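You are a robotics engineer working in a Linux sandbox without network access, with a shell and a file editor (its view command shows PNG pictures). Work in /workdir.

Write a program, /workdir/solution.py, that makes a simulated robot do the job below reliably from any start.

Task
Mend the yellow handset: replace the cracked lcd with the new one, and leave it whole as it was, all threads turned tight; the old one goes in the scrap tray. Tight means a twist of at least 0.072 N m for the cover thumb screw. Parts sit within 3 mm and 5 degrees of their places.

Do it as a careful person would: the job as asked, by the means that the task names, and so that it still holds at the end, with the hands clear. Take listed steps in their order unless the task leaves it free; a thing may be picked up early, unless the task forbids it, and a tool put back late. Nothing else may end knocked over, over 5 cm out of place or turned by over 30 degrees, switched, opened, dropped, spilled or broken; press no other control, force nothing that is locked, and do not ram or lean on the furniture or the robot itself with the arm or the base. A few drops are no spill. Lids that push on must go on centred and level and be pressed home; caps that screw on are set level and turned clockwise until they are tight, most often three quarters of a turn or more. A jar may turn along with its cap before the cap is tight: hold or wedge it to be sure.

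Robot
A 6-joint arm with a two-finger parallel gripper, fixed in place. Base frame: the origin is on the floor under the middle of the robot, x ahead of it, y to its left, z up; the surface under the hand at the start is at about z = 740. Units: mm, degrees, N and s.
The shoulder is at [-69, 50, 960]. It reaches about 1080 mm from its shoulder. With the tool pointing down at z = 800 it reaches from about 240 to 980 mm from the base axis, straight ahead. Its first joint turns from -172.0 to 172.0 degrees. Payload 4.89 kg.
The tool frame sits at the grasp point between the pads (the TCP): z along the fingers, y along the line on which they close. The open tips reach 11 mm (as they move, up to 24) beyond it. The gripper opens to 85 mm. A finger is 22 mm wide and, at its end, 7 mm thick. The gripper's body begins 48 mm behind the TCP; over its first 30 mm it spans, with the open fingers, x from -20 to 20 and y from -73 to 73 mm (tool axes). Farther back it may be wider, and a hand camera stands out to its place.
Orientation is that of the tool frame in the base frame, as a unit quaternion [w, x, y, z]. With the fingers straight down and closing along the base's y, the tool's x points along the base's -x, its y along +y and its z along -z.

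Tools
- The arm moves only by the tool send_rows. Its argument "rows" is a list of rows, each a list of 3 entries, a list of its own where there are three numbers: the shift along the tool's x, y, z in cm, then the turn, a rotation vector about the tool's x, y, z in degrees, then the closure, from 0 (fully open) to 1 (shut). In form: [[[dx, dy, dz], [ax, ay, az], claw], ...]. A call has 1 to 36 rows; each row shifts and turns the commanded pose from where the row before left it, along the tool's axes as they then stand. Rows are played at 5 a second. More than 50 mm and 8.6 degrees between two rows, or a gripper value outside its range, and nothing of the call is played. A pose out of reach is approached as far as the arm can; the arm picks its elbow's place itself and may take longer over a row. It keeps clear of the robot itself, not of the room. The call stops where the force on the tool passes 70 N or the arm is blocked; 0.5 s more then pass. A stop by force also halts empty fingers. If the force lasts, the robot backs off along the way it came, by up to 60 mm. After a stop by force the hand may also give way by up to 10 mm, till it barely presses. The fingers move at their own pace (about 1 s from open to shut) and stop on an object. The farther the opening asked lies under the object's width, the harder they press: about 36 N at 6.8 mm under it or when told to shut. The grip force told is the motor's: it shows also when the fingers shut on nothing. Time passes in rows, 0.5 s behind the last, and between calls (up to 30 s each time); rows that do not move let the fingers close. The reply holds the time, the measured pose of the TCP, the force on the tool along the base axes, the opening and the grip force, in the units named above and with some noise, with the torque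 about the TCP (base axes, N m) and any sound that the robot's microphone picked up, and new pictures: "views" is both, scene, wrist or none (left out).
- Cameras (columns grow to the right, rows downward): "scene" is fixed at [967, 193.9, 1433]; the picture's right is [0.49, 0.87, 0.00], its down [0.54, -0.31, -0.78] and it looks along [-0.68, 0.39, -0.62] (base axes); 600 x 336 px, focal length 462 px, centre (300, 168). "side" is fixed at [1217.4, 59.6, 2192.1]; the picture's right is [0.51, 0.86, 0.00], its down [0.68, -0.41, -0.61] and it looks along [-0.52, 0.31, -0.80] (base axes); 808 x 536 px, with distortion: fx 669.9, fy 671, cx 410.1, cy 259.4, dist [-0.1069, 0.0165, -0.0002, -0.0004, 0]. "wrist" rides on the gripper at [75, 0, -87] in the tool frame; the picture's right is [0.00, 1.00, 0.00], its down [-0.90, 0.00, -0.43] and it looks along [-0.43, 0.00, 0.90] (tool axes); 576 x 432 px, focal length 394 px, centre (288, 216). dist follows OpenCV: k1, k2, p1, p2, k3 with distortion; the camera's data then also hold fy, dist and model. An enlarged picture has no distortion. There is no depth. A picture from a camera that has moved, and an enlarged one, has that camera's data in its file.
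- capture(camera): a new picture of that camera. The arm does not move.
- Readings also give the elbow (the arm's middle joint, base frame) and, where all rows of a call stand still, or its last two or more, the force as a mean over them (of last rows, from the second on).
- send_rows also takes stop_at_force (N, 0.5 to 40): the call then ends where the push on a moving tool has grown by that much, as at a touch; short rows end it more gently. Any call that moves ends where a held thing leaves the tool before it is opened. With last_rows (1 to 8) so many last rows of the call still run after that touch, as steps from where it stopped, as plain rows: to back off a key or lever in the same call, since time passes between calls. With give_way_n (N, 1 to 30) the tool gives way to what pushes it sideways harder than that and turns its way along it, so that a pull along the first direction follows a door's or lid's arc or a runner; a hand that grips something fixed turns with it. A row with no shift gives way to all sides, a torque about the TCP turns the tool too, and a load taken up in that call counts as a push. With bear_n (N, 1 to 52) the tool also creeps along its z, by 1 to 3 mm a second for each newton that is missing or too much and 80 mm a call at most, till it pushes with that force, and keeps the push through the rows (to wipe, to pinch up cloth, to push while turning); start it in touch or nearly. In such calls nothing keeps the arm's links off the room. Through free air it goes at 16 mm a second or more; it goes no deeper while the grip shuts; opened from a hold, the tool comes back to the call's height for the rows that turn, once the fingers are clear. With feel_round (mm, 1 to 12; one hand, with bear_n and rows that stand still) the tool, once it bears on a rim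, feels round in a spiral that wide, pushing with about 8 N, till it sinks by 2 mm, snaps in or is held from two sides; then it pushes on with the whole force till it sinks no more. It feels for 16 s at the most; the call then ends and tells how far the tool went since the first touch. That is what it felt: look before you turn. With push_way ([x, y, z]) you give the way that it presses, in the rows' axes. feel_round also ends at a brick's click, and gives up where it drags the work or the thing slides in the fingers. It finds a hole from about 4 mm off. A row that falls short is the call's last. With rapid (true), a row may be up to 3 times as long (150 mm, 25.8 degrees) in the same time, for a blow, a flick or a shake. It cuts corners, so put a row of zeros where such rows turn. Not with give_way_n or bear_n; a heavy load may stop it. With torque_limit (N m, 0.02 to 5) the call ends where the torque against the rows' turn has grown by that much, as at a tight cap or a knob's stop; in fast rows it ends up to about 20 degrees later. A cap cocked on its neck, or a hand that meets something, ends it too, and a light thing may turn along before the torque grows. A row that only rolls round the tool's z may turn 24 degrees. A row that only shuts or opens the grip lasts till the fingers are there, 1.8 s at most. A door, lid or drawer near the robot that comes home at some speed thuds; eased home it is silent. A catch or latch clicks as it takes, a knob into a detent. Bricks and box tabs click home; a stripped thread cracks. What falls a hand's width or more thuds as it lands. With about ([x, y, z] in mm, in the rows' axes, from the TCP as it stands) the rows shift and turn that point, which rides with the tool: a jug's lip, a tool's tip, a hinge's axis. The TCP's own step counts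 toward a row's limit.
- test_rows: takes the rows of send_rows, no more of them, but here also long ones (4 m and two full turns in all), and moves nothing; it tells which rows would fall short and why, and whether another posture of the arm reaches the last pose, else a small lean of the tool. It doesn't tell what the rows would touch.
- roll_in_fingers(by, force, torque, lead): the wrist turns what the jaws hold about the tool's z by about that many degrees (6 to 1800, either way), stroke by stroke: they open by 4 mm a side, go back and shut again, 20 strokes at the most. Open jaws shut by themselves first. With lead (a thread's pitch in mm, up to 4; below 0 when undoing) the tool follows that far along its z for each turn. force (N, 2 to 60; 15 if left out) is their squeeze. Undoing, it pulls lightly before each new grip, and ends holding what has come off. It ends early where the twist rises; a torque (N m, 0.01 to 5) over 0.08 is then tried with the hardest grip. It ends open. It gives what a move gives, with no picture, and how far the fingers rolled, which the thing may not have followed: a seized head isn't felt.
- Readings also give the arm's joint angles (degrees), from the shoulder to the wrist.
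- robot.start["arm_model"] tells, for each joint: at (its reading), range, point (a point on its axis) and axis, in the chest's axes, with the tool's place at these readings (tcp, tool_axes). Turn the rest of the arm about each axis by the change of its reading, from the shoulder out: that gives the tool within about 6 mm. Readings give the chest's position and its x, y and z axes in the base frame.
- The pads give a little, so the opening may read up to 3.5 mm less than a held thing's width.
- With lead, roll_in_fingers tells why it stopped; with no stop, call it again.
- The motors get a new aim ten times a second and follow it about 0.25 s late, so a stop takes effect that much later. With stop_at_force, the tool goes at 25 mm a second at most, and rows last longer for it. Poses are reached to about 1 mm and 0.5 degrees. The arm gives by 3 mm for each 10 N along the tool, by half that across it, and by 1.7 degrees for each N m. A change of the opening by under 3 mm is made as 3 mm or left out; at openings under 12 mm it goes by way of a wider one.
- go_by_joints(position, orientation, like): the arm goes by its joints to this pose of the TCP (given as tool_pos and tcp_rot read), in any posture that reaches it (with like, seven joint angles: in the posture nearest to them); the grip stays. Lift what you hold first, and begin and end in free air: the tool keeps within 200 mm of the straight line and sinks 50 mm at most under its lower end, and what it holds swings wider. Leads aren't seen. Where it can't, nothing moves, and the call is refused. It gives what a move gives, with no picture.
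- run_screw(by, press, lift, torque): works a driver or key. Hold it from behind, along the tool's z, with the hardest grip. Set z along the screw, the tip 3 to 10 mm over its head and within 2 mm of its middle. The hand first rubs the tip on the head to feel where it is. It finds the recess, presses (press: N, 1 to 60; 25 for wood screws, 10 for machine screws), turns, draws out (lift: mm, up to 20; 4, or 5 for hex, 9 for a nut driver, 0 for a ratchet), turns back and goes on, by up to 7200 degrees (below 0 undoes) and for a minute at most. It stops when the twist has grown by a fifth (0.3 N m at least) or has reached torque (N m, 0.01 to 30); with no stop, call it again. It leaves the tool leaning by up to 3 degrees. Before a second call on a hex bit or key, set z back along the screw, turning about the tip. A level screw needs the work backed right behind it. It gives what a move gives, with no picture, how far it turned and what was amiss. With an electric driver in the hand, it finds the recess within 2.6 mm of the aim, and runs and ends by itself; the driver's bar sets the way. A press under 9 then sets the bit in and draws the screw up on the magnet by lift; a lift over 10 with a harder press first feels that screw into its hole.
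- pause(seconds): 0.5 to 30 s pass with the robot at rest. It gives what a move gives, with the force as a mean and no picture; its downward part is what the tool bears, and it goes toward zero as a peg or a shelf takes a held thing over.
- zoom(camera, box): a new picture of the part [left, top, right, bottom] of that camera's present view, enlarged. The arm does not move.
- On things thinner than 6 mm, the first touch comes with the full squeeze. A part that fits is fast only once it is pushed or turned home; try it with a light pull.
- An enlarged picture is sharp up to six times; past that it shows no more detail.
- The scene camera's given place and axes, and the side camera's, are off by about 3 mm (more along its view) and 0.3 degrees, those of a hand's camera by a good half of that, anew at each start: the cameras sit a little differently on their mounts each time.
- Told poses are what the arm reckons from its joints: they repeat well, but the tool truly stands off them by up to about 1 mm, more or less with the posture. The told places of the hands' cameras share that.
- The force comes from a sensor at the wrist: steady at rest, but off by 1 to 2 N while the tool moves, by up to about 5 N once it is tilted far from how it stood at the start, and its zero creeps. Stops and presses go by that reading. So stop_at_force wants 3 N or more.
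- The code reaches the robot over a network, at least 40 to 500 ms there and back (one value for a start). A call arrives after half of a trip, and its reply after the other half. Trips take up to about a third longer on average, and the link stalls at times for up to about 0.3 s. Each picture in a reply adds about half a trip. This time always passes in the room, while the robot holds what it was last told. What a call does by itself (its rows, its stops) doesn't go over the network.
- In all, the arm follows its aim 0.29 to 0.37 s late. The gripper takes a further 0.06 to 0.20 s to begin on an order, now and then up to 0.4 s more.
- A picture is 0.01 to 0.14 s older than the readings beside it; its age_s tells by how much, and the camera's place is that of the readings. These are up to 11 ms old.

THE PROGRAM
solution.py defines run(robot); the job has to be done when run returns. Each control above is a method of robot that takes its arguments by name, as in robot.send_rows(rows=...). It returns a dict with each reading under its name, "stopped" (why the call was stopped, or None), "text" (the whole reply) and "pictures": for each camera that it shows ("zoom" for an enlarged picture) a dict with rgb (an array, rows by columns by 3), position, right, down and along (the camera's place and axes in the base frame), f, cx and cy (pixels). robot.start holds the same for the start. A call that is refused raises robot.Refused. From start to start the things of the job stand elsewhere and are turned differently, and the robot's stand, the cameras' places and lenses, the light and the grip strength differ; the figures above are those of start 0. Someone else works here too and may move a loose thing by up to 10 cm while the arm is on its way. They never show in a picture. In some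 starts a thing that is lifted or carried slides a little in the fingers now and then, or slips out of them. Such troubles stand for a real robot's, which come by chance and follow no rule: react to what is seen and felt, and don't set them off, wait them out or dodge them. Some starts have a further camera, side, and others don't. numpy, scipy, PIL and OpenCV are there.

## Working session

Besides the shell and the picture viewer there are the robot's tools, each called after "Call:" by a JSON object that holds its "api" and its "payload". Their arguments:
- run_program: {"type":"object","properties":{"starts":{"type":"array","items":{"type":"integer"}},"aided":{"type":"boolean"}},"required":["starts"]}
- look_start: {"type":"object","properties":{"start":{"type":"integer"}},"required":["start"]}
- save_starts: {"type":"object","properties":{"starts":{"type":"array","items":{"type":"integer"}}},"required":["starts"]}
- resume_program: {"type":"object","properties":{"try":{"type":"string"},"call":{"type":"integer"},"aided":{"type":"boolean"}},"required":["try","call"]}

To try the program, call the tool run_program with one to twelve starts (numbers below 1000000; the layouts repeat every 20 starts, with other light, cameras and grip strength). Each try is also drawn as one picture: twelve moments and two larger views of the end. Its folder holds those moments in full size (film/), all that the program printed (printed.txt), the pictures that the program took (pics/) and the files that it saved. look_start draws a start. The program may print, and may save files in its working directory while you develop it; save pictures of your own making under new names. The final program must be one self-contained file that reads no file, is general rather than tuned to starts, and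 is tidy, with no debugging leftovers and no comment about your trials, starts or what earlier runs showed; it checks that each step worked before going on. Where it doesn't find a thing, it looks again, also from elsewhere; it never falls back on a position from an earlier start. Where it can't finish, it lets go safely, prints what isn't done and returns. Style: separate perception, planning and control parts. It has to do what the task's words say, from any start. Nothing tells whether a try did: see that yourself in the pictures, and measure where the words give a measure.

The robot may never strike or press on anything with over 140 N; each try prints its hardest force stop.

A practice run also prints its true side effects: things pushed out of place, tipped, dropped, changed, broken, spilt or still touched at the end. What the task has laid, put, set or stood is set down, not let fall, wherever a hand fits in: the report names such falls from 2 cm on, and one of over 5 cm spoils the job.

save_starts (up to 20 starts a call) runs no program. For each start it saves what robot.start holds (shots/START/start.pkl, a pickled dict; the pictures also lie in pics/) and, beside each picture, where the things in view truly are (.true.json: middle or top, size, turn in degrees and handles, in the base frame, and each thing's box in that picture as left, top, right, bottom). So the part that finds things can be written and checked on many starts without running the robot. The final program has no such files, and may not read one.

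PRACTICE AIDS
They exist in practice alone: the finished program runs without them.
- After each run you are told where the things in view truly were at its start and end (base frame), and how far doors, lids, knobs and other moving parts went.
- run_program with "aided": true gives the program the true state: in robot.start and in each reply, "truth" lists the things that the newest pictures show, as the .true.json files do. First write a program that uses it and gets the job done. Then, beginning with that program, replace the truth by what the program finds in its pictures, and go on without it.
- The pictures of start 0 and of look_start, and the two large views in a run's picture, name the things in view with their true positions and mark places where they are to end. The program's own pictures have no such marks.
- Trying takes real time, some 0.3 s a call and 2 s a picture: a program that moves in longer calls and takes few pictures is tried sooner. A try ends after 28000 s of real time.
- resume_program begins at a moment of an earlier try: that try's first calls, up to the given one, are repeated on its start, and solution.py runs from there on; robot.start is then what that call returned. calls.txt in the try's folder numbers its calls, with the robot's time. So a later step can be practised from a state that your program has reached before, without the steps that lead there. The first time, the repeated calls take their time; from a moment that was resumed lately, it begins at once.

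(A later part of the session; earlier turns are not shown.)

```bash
        choices.sort(key=lambda choice: choice[0] + effort(choice[1]))
        return next((grip for _, grip in choices if feasible(grip)), None)

    def plan_spot(self, thing, held, near):
        """A free, level place near a pose for a thing that is held so in the tool's frame."""
        taken = cv2.morphologyEx((~self.bare).astype(np.uint8), cv2.MORPH_OPEN, np.ones((3, 3)))
        for frame, (x0, x1, y0, y1, _, _) in self.solids(without=thing):
            x, y, _ = np.moveaxis(apply(inv(frame), self.cells), -1, 0)
            taken |= (x > x0 - 12) & (x < x1 + 12) & (y > y0 - 12) & (y < y1 + 12)
        margins = (12, 26) if thing.size[0] > 70 else (26, 26)
        extent = [int((size + 2 * margin) / self.CELL) | 1 for size, margin in zip(thing.size, margins)]
        free = cv2.dilate(taken, np.ones(extent, np.uint8), borderValue=1) == 0
        points = self.cells[free]
        distances = np.linalg.norm(points - place_of(near), axis=1)
        yaws = sorted((yaw_of(self.handset) + turn for turn in (0, 180)),
                      key=lambda yaw: abs(wrap(yaw - yaw_of(near))))
        for index, yaw in itertools.product(np.argsort(distances)[::4], yaws):
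            spot = level(points[index], yaw)
            if self.kinematics.reaches(spot @ inv(held), raised(spot @ inv(held), 130)):
                return spot
        raise Failure(f"there is no free spot for the {thing.name}")

    def plan_scrap_place(self, held, yaw):
        """Where in the tray the held LCD goes; it leans only if the tray is hard to reach."""
        tray, hand = self.poses[TRAY], hand_points(40, 52)
        shifts = sorted(itertools.product((0, -10, 10, -20, 20), repeat=2), key=lambda s: np.hypot(*s))
        turns = sorted((0, 90, 180, 270), key=lambda turn: abs(wrap(yaw_of(tray) + turn - yaw)))
        outward = spin(z=self.kinematics.bearing(tray))
        for lean, (x, y), turn in itertools.product((0, 6, 12, 18), shifts, turns):
            place = shift(*apply(tray, (x, y, TRAY_FLOOR))) @ outward @ spin(y=-lean) \
                @ inv(outward) @ spin(z=yaw_of(tray) + turn)
            points = np.r_[apply(place, OLD_LCD.corners), apply(place @ inv(held), hand)]
            lift = self.table + TRAY_FLOOR - points[:, 2].min()
            tool = raised(place, lift) @ inv(held)
            if self.room(points + (0, 0, lift + 1), without=OLD_LCD) > 4 \
                    and self.kinematics.reaches(tool, raised(tool, 60)):
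                return raised(place, lift)
        raise Failure("there is no place in the scrap tray that the hand can reach")


def plan_look(kinematics, point, height, yaw, sideways=0.0):
    """A tool pose from which the hand camera has the point in the middle of its picture,
    with a yaw as near to the given one as the arm allows."""
    for above, turn in itertools.product((height, 0.8 * height), (0, 30, -30, 60, -60, 90, -90, 135, -135, 180)):
        ahead = 75 - 0.45 * (above + 87)
        tool = level(point, yaw + turn) @ shift(ahead, sideways, above) @ DOWN
        if kinematics.reaches(tool):
            return tool
    return None


E
cat > e_control.py <<'E'
# ======================================================================================
# Control
# ======================================================================================

# Paces, in mm a row.
BRISK, STEADY, SLOW, CREEP = 45.0, 20.0, 4.0, 1.0


class Dropped(Setback):
    """What the fingers held has left them."""


class Arm:
    """Moves the arm by rows. These are relative, so it keeps track of the pose it has asked for."""

    def __init__(self, robot):
        self.robot = robot
        self.note(robot.start)
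        self.kinematics = Kinematics(robot.start, self.tool)
        self.aim = self.tool.copy()
        self.claw = 1 - min(self.gap, FULL_GAP) / FULL_GAP
        self.holding = None     # the width of what is in the fingers

    def note(self, reply):
        w, x, y, z = reply["tcp_rot"]
        self.tool = shift(*reply["tool_pos"])
        self.tool[:3, :3] = Rotation.from_quat([x, y, z, w]).as_matrix()
        self.gap, self.joints = reply["finger_gap"], np.array(reply["joint angles"])
        self.force, self.torque = np.array(reply["wrist_force"]), np.array(reply["torque"])
        return reply["stopped"] if "stopped" in reply else None

    def follow(self, poses, **options):
        """Play a row to each pose in turn; returns why the arm stopped, if it did."""
        for first in range(0, len(poses), 36):
            way = [self.aim] + poses[first:first + 36]
            steps = [inv(a) @ b for a, b in zip(way, way[1:])]
            rows = [[(place_of(step) / 10).tolist(), turn_of(step).tolist(), self.claw] for step in steps]
            stopped = self.note(self.robot.send_rows(rows=rows, **options))
            self.aim = way[-1]
            if stopped:
                self.aim = self.tool.copy()
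            if self.holding and self.gap < self.holding - 4:
                self.holding = None
                raise Dropped("it slipped out of the fingers")
            if stopped:
                return stopped
        return None

    def way_to(self, target, pace, start=None):
        """Poses along the straight way, turning the way round that the last joint allows."""
        start = self.aim if start is None else start
        turn = wrap(yaw_of(target) - yaw_of(start))
        if abs(turn) > 3:
            here, there = self.kinematics.solve(start), self.kinematics.solve(target)
            if there is None:
                raise Setback("a pose is out of reach")
            change = there - (self.joints if here is None else here)
            turn += 360 * round((change[0] - change[6] - turn) / 360)
        lean = turn_of(inv(start) @ spin(z=-turn) @ target)
        move = place_of(target) - place_of(start)
        count = int(max(np.linalg.norm(move) / pace, (abs(turn) + np.linalg.norm(lean)) / 8.4)) + 1
        bearing = shift(*-place_of(start)) @ start
        return [shift(*(place_of(start) + share * move)) @ spin(z=share * turn) @ bearing @ spin(*(share * lean))
                for share in np.arange(1, count + 1) / count]

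    def go(self, *targets, pace=BRISK):
        """Go through free air to each target in turn, and make sure of arriving."""
        for _ in range(3):
            way = [self.aim]
            for target in targets:
                way += self.way_to(target, pace, way[-1])
            stopped = self.follow(way[1:])
            if stopped:
                raise Setback(f"the arm was stopped on its way ({stopped})")
            miss = inv(self.tool) @ self.aim
            if np.linalg.norm(place_of(miss)) < 2.0 and np.linalg.norm(turn_of(miss)) < 0.8:
                return
            self.aim, targets = self.tool.copy(), targets[-1:]
        raise Setback("the arm does not get to where it is sent")

    def settle(self, target):
        """Go to a pose close by, and take out what the joints' friction leaves of the way."""
        self.go(target, pace=SLOW * 2)
        for _ in range(3):
            miss = place_of(target) - place_of(self.tool)
            twist = wrap(yaw_of(target) - yaw_of(self.tool))
            if np.hypot(*miss[:2]) < 0.35 and abs(twist) < 0.3:
                return
            self.follow([shift(*(place_of(self.aim) + 0.8 * miss)) @ spin(z=0.8 * twist)
                         @ shift(*-place_of(self.aim)) @ self.aim])

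    def feel(self, move, force, creep=6.0):
        """Shift by a vector, the last part of it at a creep. True if something was touched."""
        length = np.linalg.norm(move)
        start, unit = self.aim, np.array(move) / length
        middle = shift(*(unit * max(0.0, length - creep))) @ start
        way = self.way_to(middle, SLOW) + self.way_to(shift(*move) @ start, CREEP, middle)
        if not self.follow(way, stop_at_force=force):
            return False
        on_line = shift(*(unit * ((place_of(self.tool) - place_of(start)) @ unit))) @ start
        if np.linalg.norm(place_of(on_line) - place_of(self.tool)) < 2.5:
            self.aim = on_line
        return True

    def lower_to(self, height, force, creep=6.0):
        return self.feel((0, 0, min(height - self.aim[2, 3], -0.5)), force, creep)

    def rise(self, height, pace=STEADY):
        self.go(raised(self.aim, height), pace=pace)

    def jaws(self, gap):
        self.holding = None
        self.claw = float(np.clip(1 - gap / FULL_GAP, 0, 1))
        self.follow([self.aim])

    def grasp(self, width, squeeze):
        """Shut the fingers to squeeze mm under a thing's width. True if they found it."""
        self.jaws(width - squeeze)
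        if width - 2.5 < self.gap < width + 2.5:
            self.holding = width
        return self.holding is not None

    def roll(self, angle, per_row=23.0, **options):
        """Turn about the tool's axis, clockwise seen from above. Returns the angle turned."""
        before, start = self.joints[6], self.aim
        count = int(abs(angle) / per_row) + 1
        if self.follow([start @ spin(z=angle * (i + 1) / count) for i in range(count)], **options):
            self.aim = start @ spin(z=wrap(yaw_of(start) - yaw_of(self.tool)))
        return self.joints[6] - before

    def resting_twist(self):
        """The mean torque about the vertical while the arm stands still."""
        readings = []
        for _ in range(3):
            self.note(self.robot.pause(seconds=0.5))
            readings.append(self.torque[2])
        return float(np.mean(readings))


E
cat > f_job.py <<'E'
# ======================================================================================
# The job
# ======================================================================================

NOMINAL_TABLE = 740.0
LOOSE_THINGS = (TRAY, SHORT_REST, LONG_REST, STAND, NEW_LCD)
SURVEY_POINTS = ((-120, -30), (170, -10), (0, -130), (-220, 60), (290, 40), (0, 110), (200, -160), (-200, -160))

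SCREW_GRIP = 1.5 + tip_reach(SCREW_HEAD_WIDTH)      # of the TCP over the underside of the head
SCREW_OPENING = 25.0
ROLL_LIMIT = 165.0
TIGHT = 0.085       # N m, still left once the wrist has come to rest


class Hands:
    """Finding, picking up and setting down: the skills that the steps of the job share."""

    def __init__(self, robot):
        self.arm = Arm(robot)
        self.kinematics = self.arm.kinematics
        self.cameras = Cameras(robot, self.arm)
        self.bench = None
        self.load = None    # the thing in the fingers, and its pose in the tool's frame

    # ---- getting about

    def lowest_point(self, tool):
        points = hand_points(self.arm.gap)
        if self.load:
            points = np.r_[points, apply(self.load[1], self.load[0].corners)]
        return apply(tool, points)[:, 2].min()

    def travel(self, target, pace=None):
        """Go to a pose, over everything that stands along the way."""
        start, thing = self.arm.aim, self.load[0] if self.load else None
        radius = 80 if thing is None or thing.size[0] > 70 else 50
        floor = self.bench.ceiling(start, target, radius, thing) + (HEADROOM if self.arm.holding else 20)
        ends = [raised(pose, max(0.0, floor - self.lowest_point(pose))) for pose in (start, target)]
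        self.arm.go(*ends, target, pace=pace or (STEADY if self.arm.holding else BRISK))

    def clear_above(self, tool):
        """The pose straight above this one at which the hand and its load pass over all near it."""
        floor = self.bench.ceiling(tool, tool, 80, self.load[0] if self.load else None) + HEADROOM
        return raised(tool, max(10.0, floor - self.lowest_point(tool)))

    def look_at(self, point, height, yaw=None, sideways=0.0):
        yaw = yaw_of(self.arm.aim) if yaw is None else yaw
        tool = plan_look(self.kinematics, point, height, yaw, sideways)
        if tool is None:
            return None
        if not self.arm.holding:
            self.arm.claw = 0.0
        self.travel(tool)
        return self.cameras.view()

    def along_handset(self):
        """The yaw along the handset that leaves the last joint the most room."""
        def roll(yaw):
            joints = self.kinematics.solve(level(apply(self.bench.handset, (0, 0, 100)), yaw) @ DOWN)
            return np.inf if joints is None else abs(joints[6]) + (yaw != yaws[0]) * 120
        yaws = [yaw_of(self.bench.handset) + turn for turn in (0, 180)]
        return min(yaws, key=roll)

    # ---- finding

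    def spot_things(self, view, things, centre, radius):
        """Note roughly where those of the things lie that the view shows."""
        found = []
        for thing in things:
            for pose in search(view, thing, (*centre[:2], self.bench.table), radius):
                if self.plausible(thing, pose):
                    self.bench.poses[thing] = pose
                    found.append(thing)
                    break
        return found

    def plausible(self, thing, pose):
        """Things of this job lie neither in the leaflet nor in the next workplace."""
        x, y, _ = place_of(inv(self.bench.handset) @ pose)
        return abs(x) < 440 and -330 < y < 250

    def survey(self, wanted, least=1):
        """Look over the bench from above, from one place after another, till the wanted
        things are seen."""
        missing = set(wanted)
        for count, (x, y) in enumerate(SURVEY_POINTS):
            if count >= least and not missing:
                break
            point = apply(self.bench.handset, (x, y, 0))
            view = self.look_at(point, 280, self.along_handset())
            if view is not None:
                self.bench.note_bare_table(view)
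                missing -= set(self.spot_things(view, missing, point, 300))
        return missing

    def measure(self, thing, guess):
        """Look closely for a thing at or near the guess; its pose, or None."""
        yaw = min((yaw_of(guess) + turn for turn in (0, 180)),
                  key=lambda yaw: abs(wrap(yaw - self.along_handset())))
        if thing in (STAND, TRAY):
            yaw = self.along_handset()
        first = self.look_at(apply(guess, (0, 0, thing.face)), 105, yaw)
        if first is None:
            return None
        found = fit(thing, guess, [first], ANY_POSE)
        if merit(found) > 0.8 and max(offset(thing, found.pose, guess)) < 2.5:
            return fit(thing, guess, [first], LYING_FLAT).pose
        for rough in search(first, thing, place_of(guess), 130, least=0.4):
            views = [self.look_at(apply(rough, (0, 0, thing.face)), 105, yaw, side) for side in (-45, 45)]
            views = [view for view in views if view is not None]
            found = best_fit(thing, self.stereo_guesses(thing, rough, views), views, ANY_POSE)
            if found is not None:
                self.spot_neighbours(views, found.pose, thing)
                return self.flattened(thing, found.pose, views)
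        return None

    def stereo_guesses(self, thing, rough, views):
        """First guesses for a thing that may lie higher than was thought, or aslant."""
        guesses = []
        for height, view in itertools.product((0, 7, 14, 22, 32, 42), views):
            centre = (*place_of(rough)[:2], self.bench.table + height)
            guesses += search(view, thing, centre, 30, most=1, least=0.3)
        return guesses

    def flattened(self, thing, pose, views):
        """A thing that is found as good as flat on the table is taken to be just that."""
        flat = level((*place_of(pose)[:2], self.bench.table), yaw_of(pose))
        if offset(thing, pose, flat)[1] < 1.5:
            return fit(thing, flat, views, LYING_FLAT).pose
        return pose

    def spot_neighbours(self, views, pose, beside):
        """Measure the loose things next to a thing anew, as they may be in the fingers' way."""
        centre = (*place_of(pose)[:2], self.bench.table)
        for thing in (SHORT_REST, STAND, TRAY):
            known = self.bench.poses.get(thing)
            if thing is beside:
                continue
            guesses = [guess for view in views for guess in search(view, thing, centre, 100, least=0.45)]
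            if known is not None and np.linalg.norm(place_of(known) - centre) < 100:
                guesses.append(known)
            found = best_fit(thing, guesses, views, LYING_FLAT)
            if found is not None:
                self.bench.poses[thing] = found.pose

    def locate(self, thing):
        """Where a thing is now: it is sought where it was last seen, then all over the bench."""
        for _ in range(3):
            if thing in self.bench.poses:
                pose = self.measure(thing, self.bench.poses[thing])
                if pose is not None:
                    self.bench.poses[thing] = pose
                    return pose
                del self.bench.poses[thing]
            self.survey([thing])
        raise Failure(f"the {thing.name} is not to be found")

    def confirm(self, thing):
        """One more look from where the hand is, since loose things may get moved."""
        found = fit(thing, self.bench.poses[thing], [self.cameras.view()], LYING_FLAT)
        if found.support < 0.55 or offset(thing, found.pose, self.bench.poses[thing])[0] > 4:
            raise Setback(f"the {thing.name} is no longer where it was")
        self.bench.poses[thing] = found.pose
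        return found.pose

    # ---- picking up and setting down

    def pick(self, thing, grip):
        arm = self.arm
        arm.claw = 1 - grip.opening / FULL_GAP
        self.travel(self.bench.poses[thing] @ grip.tool @ shift(z=-HOVER))
        tool = self.confirm(thing) @ grip.tool
        arm.settle(tool @ shift(z=-14))
        approach = tool[:3, 2]
        arm.feel(approach * ((place_of(tool) - place_of(arm.tool)) @ approach), force=4)
        if (place_of(tool) - place_of(arm.tool)) @ approach > 2.0:
            raise Setback(f"the fingers met something on their way to the {thing.name}")
        if not arm.grasp(grip.width, squeeze=6):
            raise Setback(f"the fingers did not get hold of the {thing.name}")
        self.load = thing, inv(arm.tool) @ self.bench.poses[thing]
        if arm.feel((0, 0, max(12.0, self.clear_above(arm.aim)[2, 3] - arm.aim[2, 3])), force=15, creep=0):
            raise Setback(f"the {thing.name} is caught")
        self.check_load()

    def check_load(self):
        """See how the thing lies in the fingers now; returns its pose in the tool's frame."""
        thing, held = self.load
        view = self.cameras.view()
        tool = self.cameras.tool_of(view)
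        slack = (10, 0.5, 5, 0.5, 15, 0.5) if abs(held[1, 1]) > 0.7 else (0.5, 10, 5, 15, 0.5, 0.5)
        found = fit(thing, tool @ held, [view], slack)
        if found.support < 0.75:
            slid = [tool @ shift(x, 0, z) @ spin(y=pitch) @ held
                    for x, z, pitch in itertools.product((0, -6, 6), (0, 4), (0, -10, 10))]
            found = max((fit(thing, guess, [view], slack) for guess in slid), key=merit)
        if found.support > 0.55:
            self.load = thing, inv(tool) @ found.pose
        return self.load[1]

    def let_go(self):
        """Open the fingers, note where the thing stays behind, and draw the hand away."""
        arm = self.arm
        if self.load:
            self.bench.poses[self.load[0]] = arm.tool @ self.load[1]
        self.load = None
        arm.jaws(min(FULL_GAP, arm.gap + 11))
        arm.go(arm.aim @ shift(z=-HOVER), pace=STEADY / 2)

    def set_down(self, place, floor):
        """Lower the load at a place till it, or the fingers, rest on a floor of that height."""
        arm = self.arm
        self.travel(self.clear_above(place @ inv(self.load[1])))
        tool = place @ inv(self.check_load())
        tool = raised(tool, floor - self.lowest_point(tool))
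        arm.go(raised(tool, arm.aim[2, 3] - tool[2, 3]), pace=STEADY)
        arm.lower_to(tool[2, 3] - 3.5, force=3.5, creep=9)
        if arm.tool[2, 3] > tool[2, 3] + 2.8:
            arm.rise(20)
            return False
        self.let_go()
        return True

    def lay_on_table(self):
        thing = self.load[0]
        for _ in range(4):
            spot = self.bench.plan_spot(thing, self.load[1], self.arm.tool @ self.load[1])
            if self.set_down(spot, self.bench.table):
                self.bench.poses[thing] = level((*place_of(self.bench.poses[thing])[:2], self.bench.table),
                                                yaw_of(self.bench.poses[thing]))
                return
            self.bench.note_obstacle(spot, thing.size[0] / 2)
        raise Failure(f"the {thing.name} cannot be set down")

    def move_to_table(self, thing):
        grip = self.bench.plan_grip(thing, self.bench.poses[thing], yaw_of(self.arm.aim))
        if grip is None:
            raise Setback(f"there is no room for the fingers at the {thing.name}")
        self.pick(thing, grip)
        self.lay_on_table()


class Repair(Hands):
    """The steps of the job. Each one looks first, so that it can be begun again."""

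    def __init__(self, robot):
        super().__init__(robot)
        self.holes = {}     # for each post, the hole of the stand that holds its screw

    def steps(self):
        yield "finding the handset", self.find_handset
        yield "looking over the bench", self.look_over_bench
        for post in POSTS:
            yield "taking out a thumb screw", lambda: self.take_out_screw(post)
        for thing in (COVER, CHASSIS, BOARD):
            yield f"taking off the {thing.name}", lambda: self.lay_aside(thing)
        yield "scrapping the old LCD", self.scrap_old_lcd
        for thing in (NEW_LCD, BOARD, CHASSIS, COVER):
            yield f"fitting the {thing.name}", lambda: self.put_in(thing)
        for post in POSTS:
            yield "putting in a thumb screw", lambda: self.put_in_screw(post)

    # ---- before the work

    def handset_candidates(self):
        """Places where the cameras see something like the back cover; pictures of it are among them."""
        centre = (300, 450, NOMINAL_TABLE + COVER.seat[2])
        for camera in self.cameras.fixed + ["wrist"]:
            yield from search(self.cameras.view(camera), COVER, centre, 650, least=0.5)
        for bearing in range(0, 121, 30):
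            point = apply(spin(z=bearing), (680, 0, centre[2]))
            self.arm.go(plan_look(self.kinematics, point, 300, bearing))
            yield from search(self.cameras.view(), COVER, point, 300, least=0.5)

    def find_handset(self):
        arm = self.arm
        arm.claw = 0.0
        arm.rise(max(0.0, NOMINAL_TABLE + 310 - arm.aim[2, 3]))
        for rough in self.handset_candidates():
            high = plan_look(self.kinematics, place_of(rough), 280, self.kinematics.bearing(rough))
            if high is None:
                continue
            arm.go(high)
            view = self.cameras.view()
            found = best_fit(COVER, search(view, COVER, place_of(rough), 80), [view], LYING_FLAT)
            if found is not None:
                self.cameras.keep_tint(view)
                return self.measure_handset(found.pose)
        raise Setback("the handset is not to be seen")

    def measure_handset(self, cover):
        """Feel the cover's height and see it from three sides, which also sets the camera right."""
        arm = self.arm
        self.cameras.correction = np.eye(4)
        arm.claw = 0.0
        views, poses = [], []
        for roll in (90, 0, -90):
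            arm.go(self.kinematics.with_roll(apply(cover, (0, 0, 110)), roll))
            views.append(self.cameras.view())
            found = best_fit(COVER, search(views[-1], COVER, place_of(cover), 20), views[-1:], (20, 20, 4, 0.3, 0.3, 20))
            if found is None:
                raise Setback("the back cover cannot be measured")
            poses.append(found.pose)
        arm.claw = 1 - 15 / FULL_GAP
        arm.go(raised(arm.aim, -60))
        if not arm.lower_to(cover[2, 3] + COVER.size[2] + 14, force=3.5, creep=20):
            raise Setback("the back cover is not at the height where it was seen")
        underside = arm.tool[2, 3] - tip_reach(arm.gap) - COVER.size[2]
        arm.rise(40)
        guess = level((*place_of(poses[0])[:2], underside), yaw_of(poses[0]))
        cover, self.cameras.correction = calibrate(COVER, guess, poses, views)
        handset = level(place_of(cover), yaw_of(cover)) @ inv(shift(*COVER.seat))
        self.bench = Bench(self.kinematics, handset)

    def look_over_bench(self):
        """Find the loose things; a new LCD that lies in the way is put down on its own."""
        self.survey([TRAY, NEW_LCD], least=3)
        pose = self.locate(NEW_LCD)
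        if self.bench.room(apply(pose, NEW_LCD.corners * (1.5, 1.5, 0) + (0, 0, 1)), NEW_LCD) < 5 \
                or pose[2, 3] > self.bench.table + 1:
            self.move_to_table(NEW_LCD)

    # ---- the layers of the handset

    def lay_aside(self, thing):
        pose = self.locate(thing)
        x, y, z = np.abs(apply(inv(self.bench.handset) @ pose, thing.corners)).T
        if z.min() > 1.5 or tilt_of(pose) > 2 or np.maximum(x - 88, y - 42).min() < 15:
            self.move_to_table(thing)

    def scrap_old_lcd(self):
        tray = self.locate(TRAY)
        grip = self.bench.plan_grip(OLD_LCD, self.locate(OLD_LCD), self.along_handset())
        if grip is None:
            raise Setback("there is no room for the fingers at the old LCD")
        self.pick(OLD_LCD, grip)
        place = self.bench.plan_scrap_place(self.load[1], yaw_of(self.arm.tool @ self.load[1]))
        if not self.set_down(place, self.bench.table + TRAY_FLOOR):
            raise Setback("the old LCD met something above the tray's floor")

    def put_in(self, thing):
        arm, seat = self.arm, self.bench.seat(thing)
        pose = self.locate(thing)
        if self.bench.in_seat(thing, pose):
            return
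        grip = self.bench.plan_grip(thing, pose, self.along_handset(), to_seat=True)
        if grip is None:
            self.move_to_table(thing)
            raise Setback(f"the {thing.name} had to be laid flat first")
        self.pick(thing, grip)
        self.travel(self.clear_above(seat @ inv(self.load[1])))
        tool = seat @ inv(self.check_load())
        start = max(10.0, self.bench.table + POST_TOP + 4 - seat[2, 3]) if thing is not NEW_LCD else 10.0
        for x, y in ((0, 0), (1, 0), (-1, 0), (0, 1), (0, -1)):
            arm.settle(seat @ shift(x, y, start) @ inv(seat) @ tool)
            arm.lower_to(tool[2, 3] - 1.5, force=7, creep=start + 2)
            if arm.tool[2, 3] < tool[2, 3] + 1.3:
                break
        self.let_go()
        if not self.bench.in_seat(thing, self.locate(thing)):
            raise Setback(f"the {thing.name} is not down in its seat")

    # ---- the thumb screws

    def screw_tool(self, head, roll):
        """The tool's pose for gripping a screw whose head has its underside at this point."""
        return self.kinematics.with_roll(head + (0, 0, SCREW_GRIP), roll)

    def grip_screw(self):
        if not self.arm.grasp(SCREW_HEAD_WIDTH, squeeze=8):
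            raise Setback("the fingers did not get hold of the screw")

    def reach_screw(self, head, roll):
        arm, tool = self.arm, self.screw_tool(head, roll)
        arm.claw = 1 - SCREW_OPENING / FULL_GAP
        self.travel(raised(tool, HOVER))
        arm.settle(raised(tool, 12))
        if arm.lower_to(tool[2, 3], force=4):
            raise Setback("the fingers met something on their way to the screw")

    def insert_screw(self, head, roll):
        """Carry the held screw to a hole and feel it in till its head is down at this point."""
        arm, tool = self.arm, self.screw_tool(head, roll)
        self.travel(raised(tool, SCREW_SHANK + 14))
        ring = [(radius * np.cos(angle), radius * np.sin(angle))
                for radius, count in ((0, 1), (1.2, 6), (2.4, 10))
                for angle in np.arange(count) * 2 * np.pi / count]
        for x, y in ring:
            arm.settle(shift(x, y, 9) @ tool)
            arm.lower_to(tool[2, 3] - 3, force=3.5, creep=12)
            if arm.tool[2, 3] < tool[2, 3] + 1.6:
                return
        raise Setback("the screw does not find its hole")

    def take_out_screw(self, post):
        arm = self.arm
        self.locate(STAND)
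        self.reach_screw(apply(self.bench.handset, (post, 0, COVER_TOP)), ROLL_LIMIT)
        for stroke in range(12):
            self.grip_screw()
            turned = arm.roll(-ROLL_LIMIT - arm.joints[6])
            if stroke >= 6:
                height = arm.aim[2, 3]
                if not arm.feel((0, 0, 3.5), force=4.5):
                    break
                arm.go(raised(arm.aim, height - arm.aim[2, 3]))
            arm.jaws(SCREW_OPENING)
            if stroke < 6:
                arm.rise(-turned / 360 * SCREW_PITCH)
            arm.roll(ROLL_LIMIT - arm.joints[6])
        else:
            raise Failure("a thumb screw does not come off its thread")
        del self.bench.screws[post]
        arm.rise(SCREW_SHANK + HEADROOM + 2, SLOW)
        hole = next(x for x in STAND_HOLES if x not in self.holes.values())
        head = apply(self.bench.poses[STAND], (hole, 0, STAND.size[2]))
        self.insert_screw(head, arm.joints[6].clip(-140, 140))
        self.holes[post], self.bench.screws[post] = hole, shift(*head)
        self.let_go()

    def put_in_screw(self, post):
        arm = self.arm
        stand = self.locate(STAND)
        self.reach_screw(apply(stand, (self.holes[post], 0, STAND.size[2])), -60)
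        self.grip_screw()
        arm.jaws(SCREW_OPENING)
        arm.roll(-90)
        self.grip_screw()
        del self.bench.screws[post]
        arm.rise(SCREW_SHANK + HEADROOM, SLOW)
        seated = apply(self.bench.handset, (post, 0, COVER_TOP))
        self.insert_screw(seated + (0, 0, SCREW_TRAVEL), -ROLL_LIMIT)
        self.bench.screws[post] = shift(*seated)
        for stroke in range(12):
            wanted = ROLL_LIMIT - arm.joints[6]
            turned = arm.roll(wanted, torque_limit=0.07)
            if turned < wanted - 5:
                break
            arm.jaws(SCREW_OPENING)
            arm.go(raised(arm.aim, max(-turned / 360 * SCREW_PITCH, seated[2] + SCREW_GRIP - arm.aim[2, 3])))
            arm.roll(-ROLL_LIMIT - arm.joints[6])
            self.grip_screw()
        else:
            raise Setback("the screw turns without getting tight")
        self.tighten()
        self.let_go()

    def tighten(self):
        arm = self.arm
        arm.jaws(SCREW_OPENING)
        arm.roll(-100 - arm.joints[6])
        idle = arm.resting_twist()
        self.grip_screw()
        firm = 0
        for _ in range(25):
            arm.roll(8)
            firm = firm + 1 if arm.torque[2] - idle >= TIGHT else 0
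            if firm == 2:
                return
        raise Setback("the screw does not get tight")

    # ---- when a step goes wrong

    def make_safe(self):
        """Get the fingers empty, by setting down what they hold, and clear of the work."""
        if self.load and self.arm.holding:
            self.lay_on_table()
            return
        if self.load:
            thing, held = self.load
            fallen = self.arm.tool @ held
            self.bench.poses[thing] = level((*place_of(fallen)[:2], self.bench.table), yaw_of(fallen))
            self.load = None
        self.arm.jaws(min(FULL_GAP, self.arm.gap + 11))
        self.arm.go(self.arm.aim @ shift(z=-HOVER), pace=STEADY / 2)

    def persist(self, name, step):
        for _ in range(5):
            try:
                return step()
            except Setback as trouble:
                print(f"While {name}: {trouble}.")
                self.make_safe()
        raise Failure("it went wrong five times")


def run(robot):
    repair = Repair(robot)
    for name, step in repair.steps():
        try:
            repair.persist(name, step)
        except (Failure, Setback, robot.Refused) as trouble:
            print(f"Not done, from {name} on: {trouble}.")
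            break
    else:
        print("The handset is mended.")
    repair.arm.rise(100)
E
cd /workdir; cat > dev/debug.py <<'E'


# ---------------------------------------------------------------- development hooks
import pickle as _pk, builtins as _bi, traceback as _tb
np.set_printoptions(precision=2, suppress=True, linewidth=200)
_LOG = open('log.txt', 'w'); _S = {'n': 0, 't': 0, 'truth': {}}
def log(*a): _bi.print(f"[{_S['t']:6.1f} c{_S.get('calls',0)}]", *a, file=_LOG, flush=True)
def print(*a): _bi.print(f"[{_S['t']:.0f}]", *a); log('##', *a)
def _show(T):
    r = turn_of(spin(z=-yaw_of(T)) @ (T if T[2, 2] > 0 else T @ DOWN)); return f"{place_of(T)} y{yaw_of(T):.2f} t{r[0]:.1f},{r[1]:.1f}"
class _Robot:
    def __init__(s, r): s.r = r; s.start = r.start; s.Refused = r.Refused
    def __getattr__(s, k):
        f = getattr(s.r, k)
        def g(**kw):
            rep = f(**kw); _S['calls'] = _S.get('calls', 0) + 1; _S['t'] = rep.get('t', _S['t']); _S['rep'] = rep
            if 'tool_pos' in rep:
                ex = [l for l in rep['text'].split('\n') if not l.startswith(('t:', 'tool_pos', 'tcp_rot', 'wrist_force', 'torque:', 'finger_', 'elbow', 'chest', 'joint', 'mean force'))]
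                log(f"    {k}{len(kw.get('rows', []))} { {a: b for a, b in kw.items() if a != 'rows'} or ''} p={rep['tool_pos']} j6={rep['joint angles'][6]} F={rep['wrist_force']} Tz={rep['torque'][2]} gap={rep['finger_gap']} ff={rep['finger_force']}", *ex)
            return rep
        return g
_view = Cameras.view
def _v(self, camera='wrist'):
    v = _view(self, camera); _S['n'] += 1; rep = _S['rep']; pic = rep['pictures'][camera]; n = f"v{_S['n']:03d}"
    b = _S['job'].bench
    _pk.dump(dict(pic=pic, truth=rep.get('truth'), pose=v.pose, tint=v.tint, clear=np.packbits(v.clear), gap=self.arm.gap, tool=self.tool_of(v), mount=self.mount, corr=self.correction,
                  handset=b and b.handset, poses=b and {t.name: p for t, p in b.poses.items()}, load=_S['job'].load and (_S['job'].load[0].name, _S['job'].load[1])), open(n + '.pkl', 'wb'))
    for t in rep.get('truth') or []: _S['truth'][t['name']] = t
    v.name = n; log('  view', n, camera); return v
Cameras.view = _v
_NAMES = {'back cover': 'handset back cover', 'chassis': 'handset chassis', 'new LCD': 'new lcd', 'screw stand': 'screw stand', 'scrap tray': 'scrap tray', 'main board': 'main board', 'old LCD': 'cracked lcd'}
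def _truth(thing):
    for k, t in _S['truth'].items():
        if _NAMES.get(thing.name, '?') in k: return f"truth {t.get('centre')} y{t.get('yaw')} t{t.get('tilt')}"
    return ''
_fit = fit
def fit(thing, guess, views, slack, *a, **k):
    f = _fit(thing, guess, views, slack, *a, **k)
    log(f"      fit {thing.name} {[getattr(v,'name','') for v in views]} {_show(f.pose)} sup {f.support:.2f} seen {f.seen:.2f}"); return f
def _wrap(cls, name):
    f = getattr(cls, name)
    def g(self, *a, **k):
        d = lambda x: x.name if isinstance(x, Thing) else _show(x) if isinstance(x, np.ndarray) and x.shape == (4, 4) else f"Grip({_show(x.tool)} w{x.width} o{x.opening})" if isinstance(x, Grip) else str(x)[:60]
        log('>', name, *map(d, a)); r = f(self, *a, **k)
        if r is not None: log('<', name, d(r), _truth(a[0]) if a and isinstance(a[0], Thing) else '')
        return r
    setattr(cls, name, g)
for _n in 'survey locate confirm pick check_load set_down let_go measure_handset lay_aside scrap_old_lcd put_in take_out_screw put_in_screw insert_screw tighten make_safe'.split():
    if hasattr(Repair, _n): _wrap(Repair, _n)
for _n in 'plan_grip plan_spot plan_scrap_place'.split(): _wrap(Bench, _n)
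_wrap(Arm, 'settle')
_init = Repair.__init__
def _i(self, robot): _S['job'] = self; _init(self, robot)
Repair.__init__ = _i
_run = run
def run(robot):
    try: _run(_Robot(robot))
    except Exception: log(_tb.format_exc()); raise
E
cat > dev/build.sh <<'E'
#!/bin/sh
# build.sh [extra files]: solution.py = src + extras
cd /workdir && cat dev/src/[a-z]_*.py "$@" > solution.py && python -m py_compile solution.py && wc -l solution.py
E
chmod +x dev/build.sh; dev/build.sh dev/debug.py; grep -rhoE '"name": "[^"]+"' shots/*/pics/*.true.json | sort | uniq -c; python - <<'E'
import pickle
for f in ['010_start0/x_bd','011_start0/x_lcd','010_start0/x_ch']:
    print([(t['name'],t.get('centre'),t.get('size'),t.get('foot_top_z')) for t in pickle.load(open('/workdir/runs/'+f+'.pkl','rb'))['rep'].get('truth',[]) if 'rest' not in t['name']])
E
```

```text
1473 solution.py
    120 "name": "cover thumb screw"
      6 "name": "end stop"
     60 "name": "handset back cover"
     60 "name": "handset chassis"
     60 "name": "handset front cover"
     12 "name": "leaflet"
     60 "name": "new lcd"
      3 "name": "open phone body"
     63 "name": "parts rest"
      3 "name": "replacement screen"
     18 "name": "scrap tray"
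     60 "name": "scrap"
     30 "name": "screw stand"
      3 "name": "slim battery"
      3 "name": "thumb nut"
[('new lcd', [498.0, 438.0, 754.0], [47.0, 40.0, 5.0], [752.0, 757.0]), ('handset main board', [390.0, 555.0, 768.0], [122.0, 46.0, 4.0], [766.0, 770.0]), ('handset chassis', [190.0, 644.0, 759.0], [132.0, 56.0, 14.0], [752.0, 766.0]), ('handset battery', [189.0, 644.0, 767.0], [53.0, 34.0, 8.0], [764.0, 771.0]), ('handset back cover', [190.0, 739.0, 757.0], [132.0, 56.0, 11.0], [752.0, 763.0]), ('handset front cover', [390.0, 555.0, 770.0], [132.0, 56.0, 23.0], [758.0, 781.0]), ('handset camera', [229.0, 644.0, 768.0], [14.0, 14.0, 8.0], [764.0, 772.0]), ('cover thumb screw', [373.0, 670.0, 753.0], [15.0, 15.0, 16.0], [745.0, 761.0]), ('cover thumb screw', [407.0, 670.0, 753.0], [15.0, 15.0, 16.0], [745.0, 761.0]), ('scrap', None, [104.0, 94.0], None), ('screw stand', [390.0, 670.0, 746.0], [60.0, 30.0, 12.0], [740.0, 752.0]), ('scrap tray', [590.0, 670.0, 752.0], [110.0, 100.0, 24.0], [740.0, 764.0]), ('leaflet', [390.0, 914.0, 873.0], [420.0, 193.0, 265.0], [740.0, 1005.0])]
[('new lcd', [498.0, 438.0, 754.0], [47.0, 40.0, 5.0], [752.0, 757.0]), ('handset main board', [190.0, 549.0, 754.0], [122.0, 46.0, 4.0], [752.0, 756.0]), ('handset chassis', [190.0, 644.0, 759.0], [132.0, 56.0, 14.0], [752.0, 766.0]), ('handset battery', [189.0, 644.0, 767.0], [53.0, 34.0, 8.0], [764.0, 771.0]), ('handset back cover', [190.0, 739.0, 757.0], [132.0, 56.0, 11.0], [752.0, 763.0]), ('handset front cover', [390.0, 555.0, 770.0], [132.0, 56.0, 23.0], [758.0, 781.0]), ('loudspeaker', [149.0, 644.0, 768.0], [16.0, 32.0, 8.0], [764.0, 772.0]), ('handset camera', [229.0, 644.0, 768.0], [14.0, 14.0, 8.0], [764.0, 772.0]), ('cover thumb screw', [373.0, 670.0, 753.0], [15.0, 15.0,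 16.0], [745.0, 761.0]), ('cover thumb screw', [407.0, 670.0, 753.0], [15.0, 15.0, 16.0], [745.0, 761.0]), ('cracked lcd', [412.0, 555.0, 764.0], [47.0, 40.0, 5.0], [761.0, 766.0]), ('scrap', None, [104.0, 94.0], None), ('screw stand', [390.0, 670.0, 746.0], [60.0, 30.0, 12.0], [740.0, 752.0]), ('scrap tray', [590.0, 670.0, 752.0], [110.0, 100.0, 24.0], [740.0, 764.0])]
[('new lcd', [498.0, 438.0, 754.0], [47.0, 40.0, 5.0], [752.0, 757.0]), ('handset chassis', [390.0, 555.0, 768.0], [132.0, 56.0, 14.0], [761.0, 775.0]), ('handset battery', [389.0, 555.0, 776.0], [53.0, 34.0, 8.0], [773.0, 780.0]), ('handset back cover', [190.0, 739.0, 757.0], [132.0, 56.0, 11.0], [752.0, 763.0]), ('handset front cover', [390.0, 555.0, 770.0], [132.0, 56.0, 23.0], [758.0, 781.0]), ('loudspeaker', [349.0, 555.0, 777.0], [16.0, 32.0, 8.0], [773.0, 781.0]), ('handset camera', [429.0, 555.0, 777.0], [14.0, 14.0, 8.0], [773.0, 781.0]), ('cover thumb screw', [373.0, 670.0, 753.0], [15.0, 15.0, 16.0], [745.0, 761.0]), ('cover thumb screw', [407.0, 670.0, 753.0], [15.0, 15.0, 16.0], [745.0, 761.0]), ('scrap', None, [104.0, 94.0], None), ('screw stand', [390.0, 670.0, 746.0], [60.0, 30.0, 12.0], [740.0, 752.0]), ('scrap tray', [590.0, 670.0, 752.0], [110.0, 100.0, 24.0], [740.0, 764.0]), ('leaflet', [390.0, 914.0, 873.0], [420.0, 193.0, 265.0], [740.0, 1005.0])]
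```

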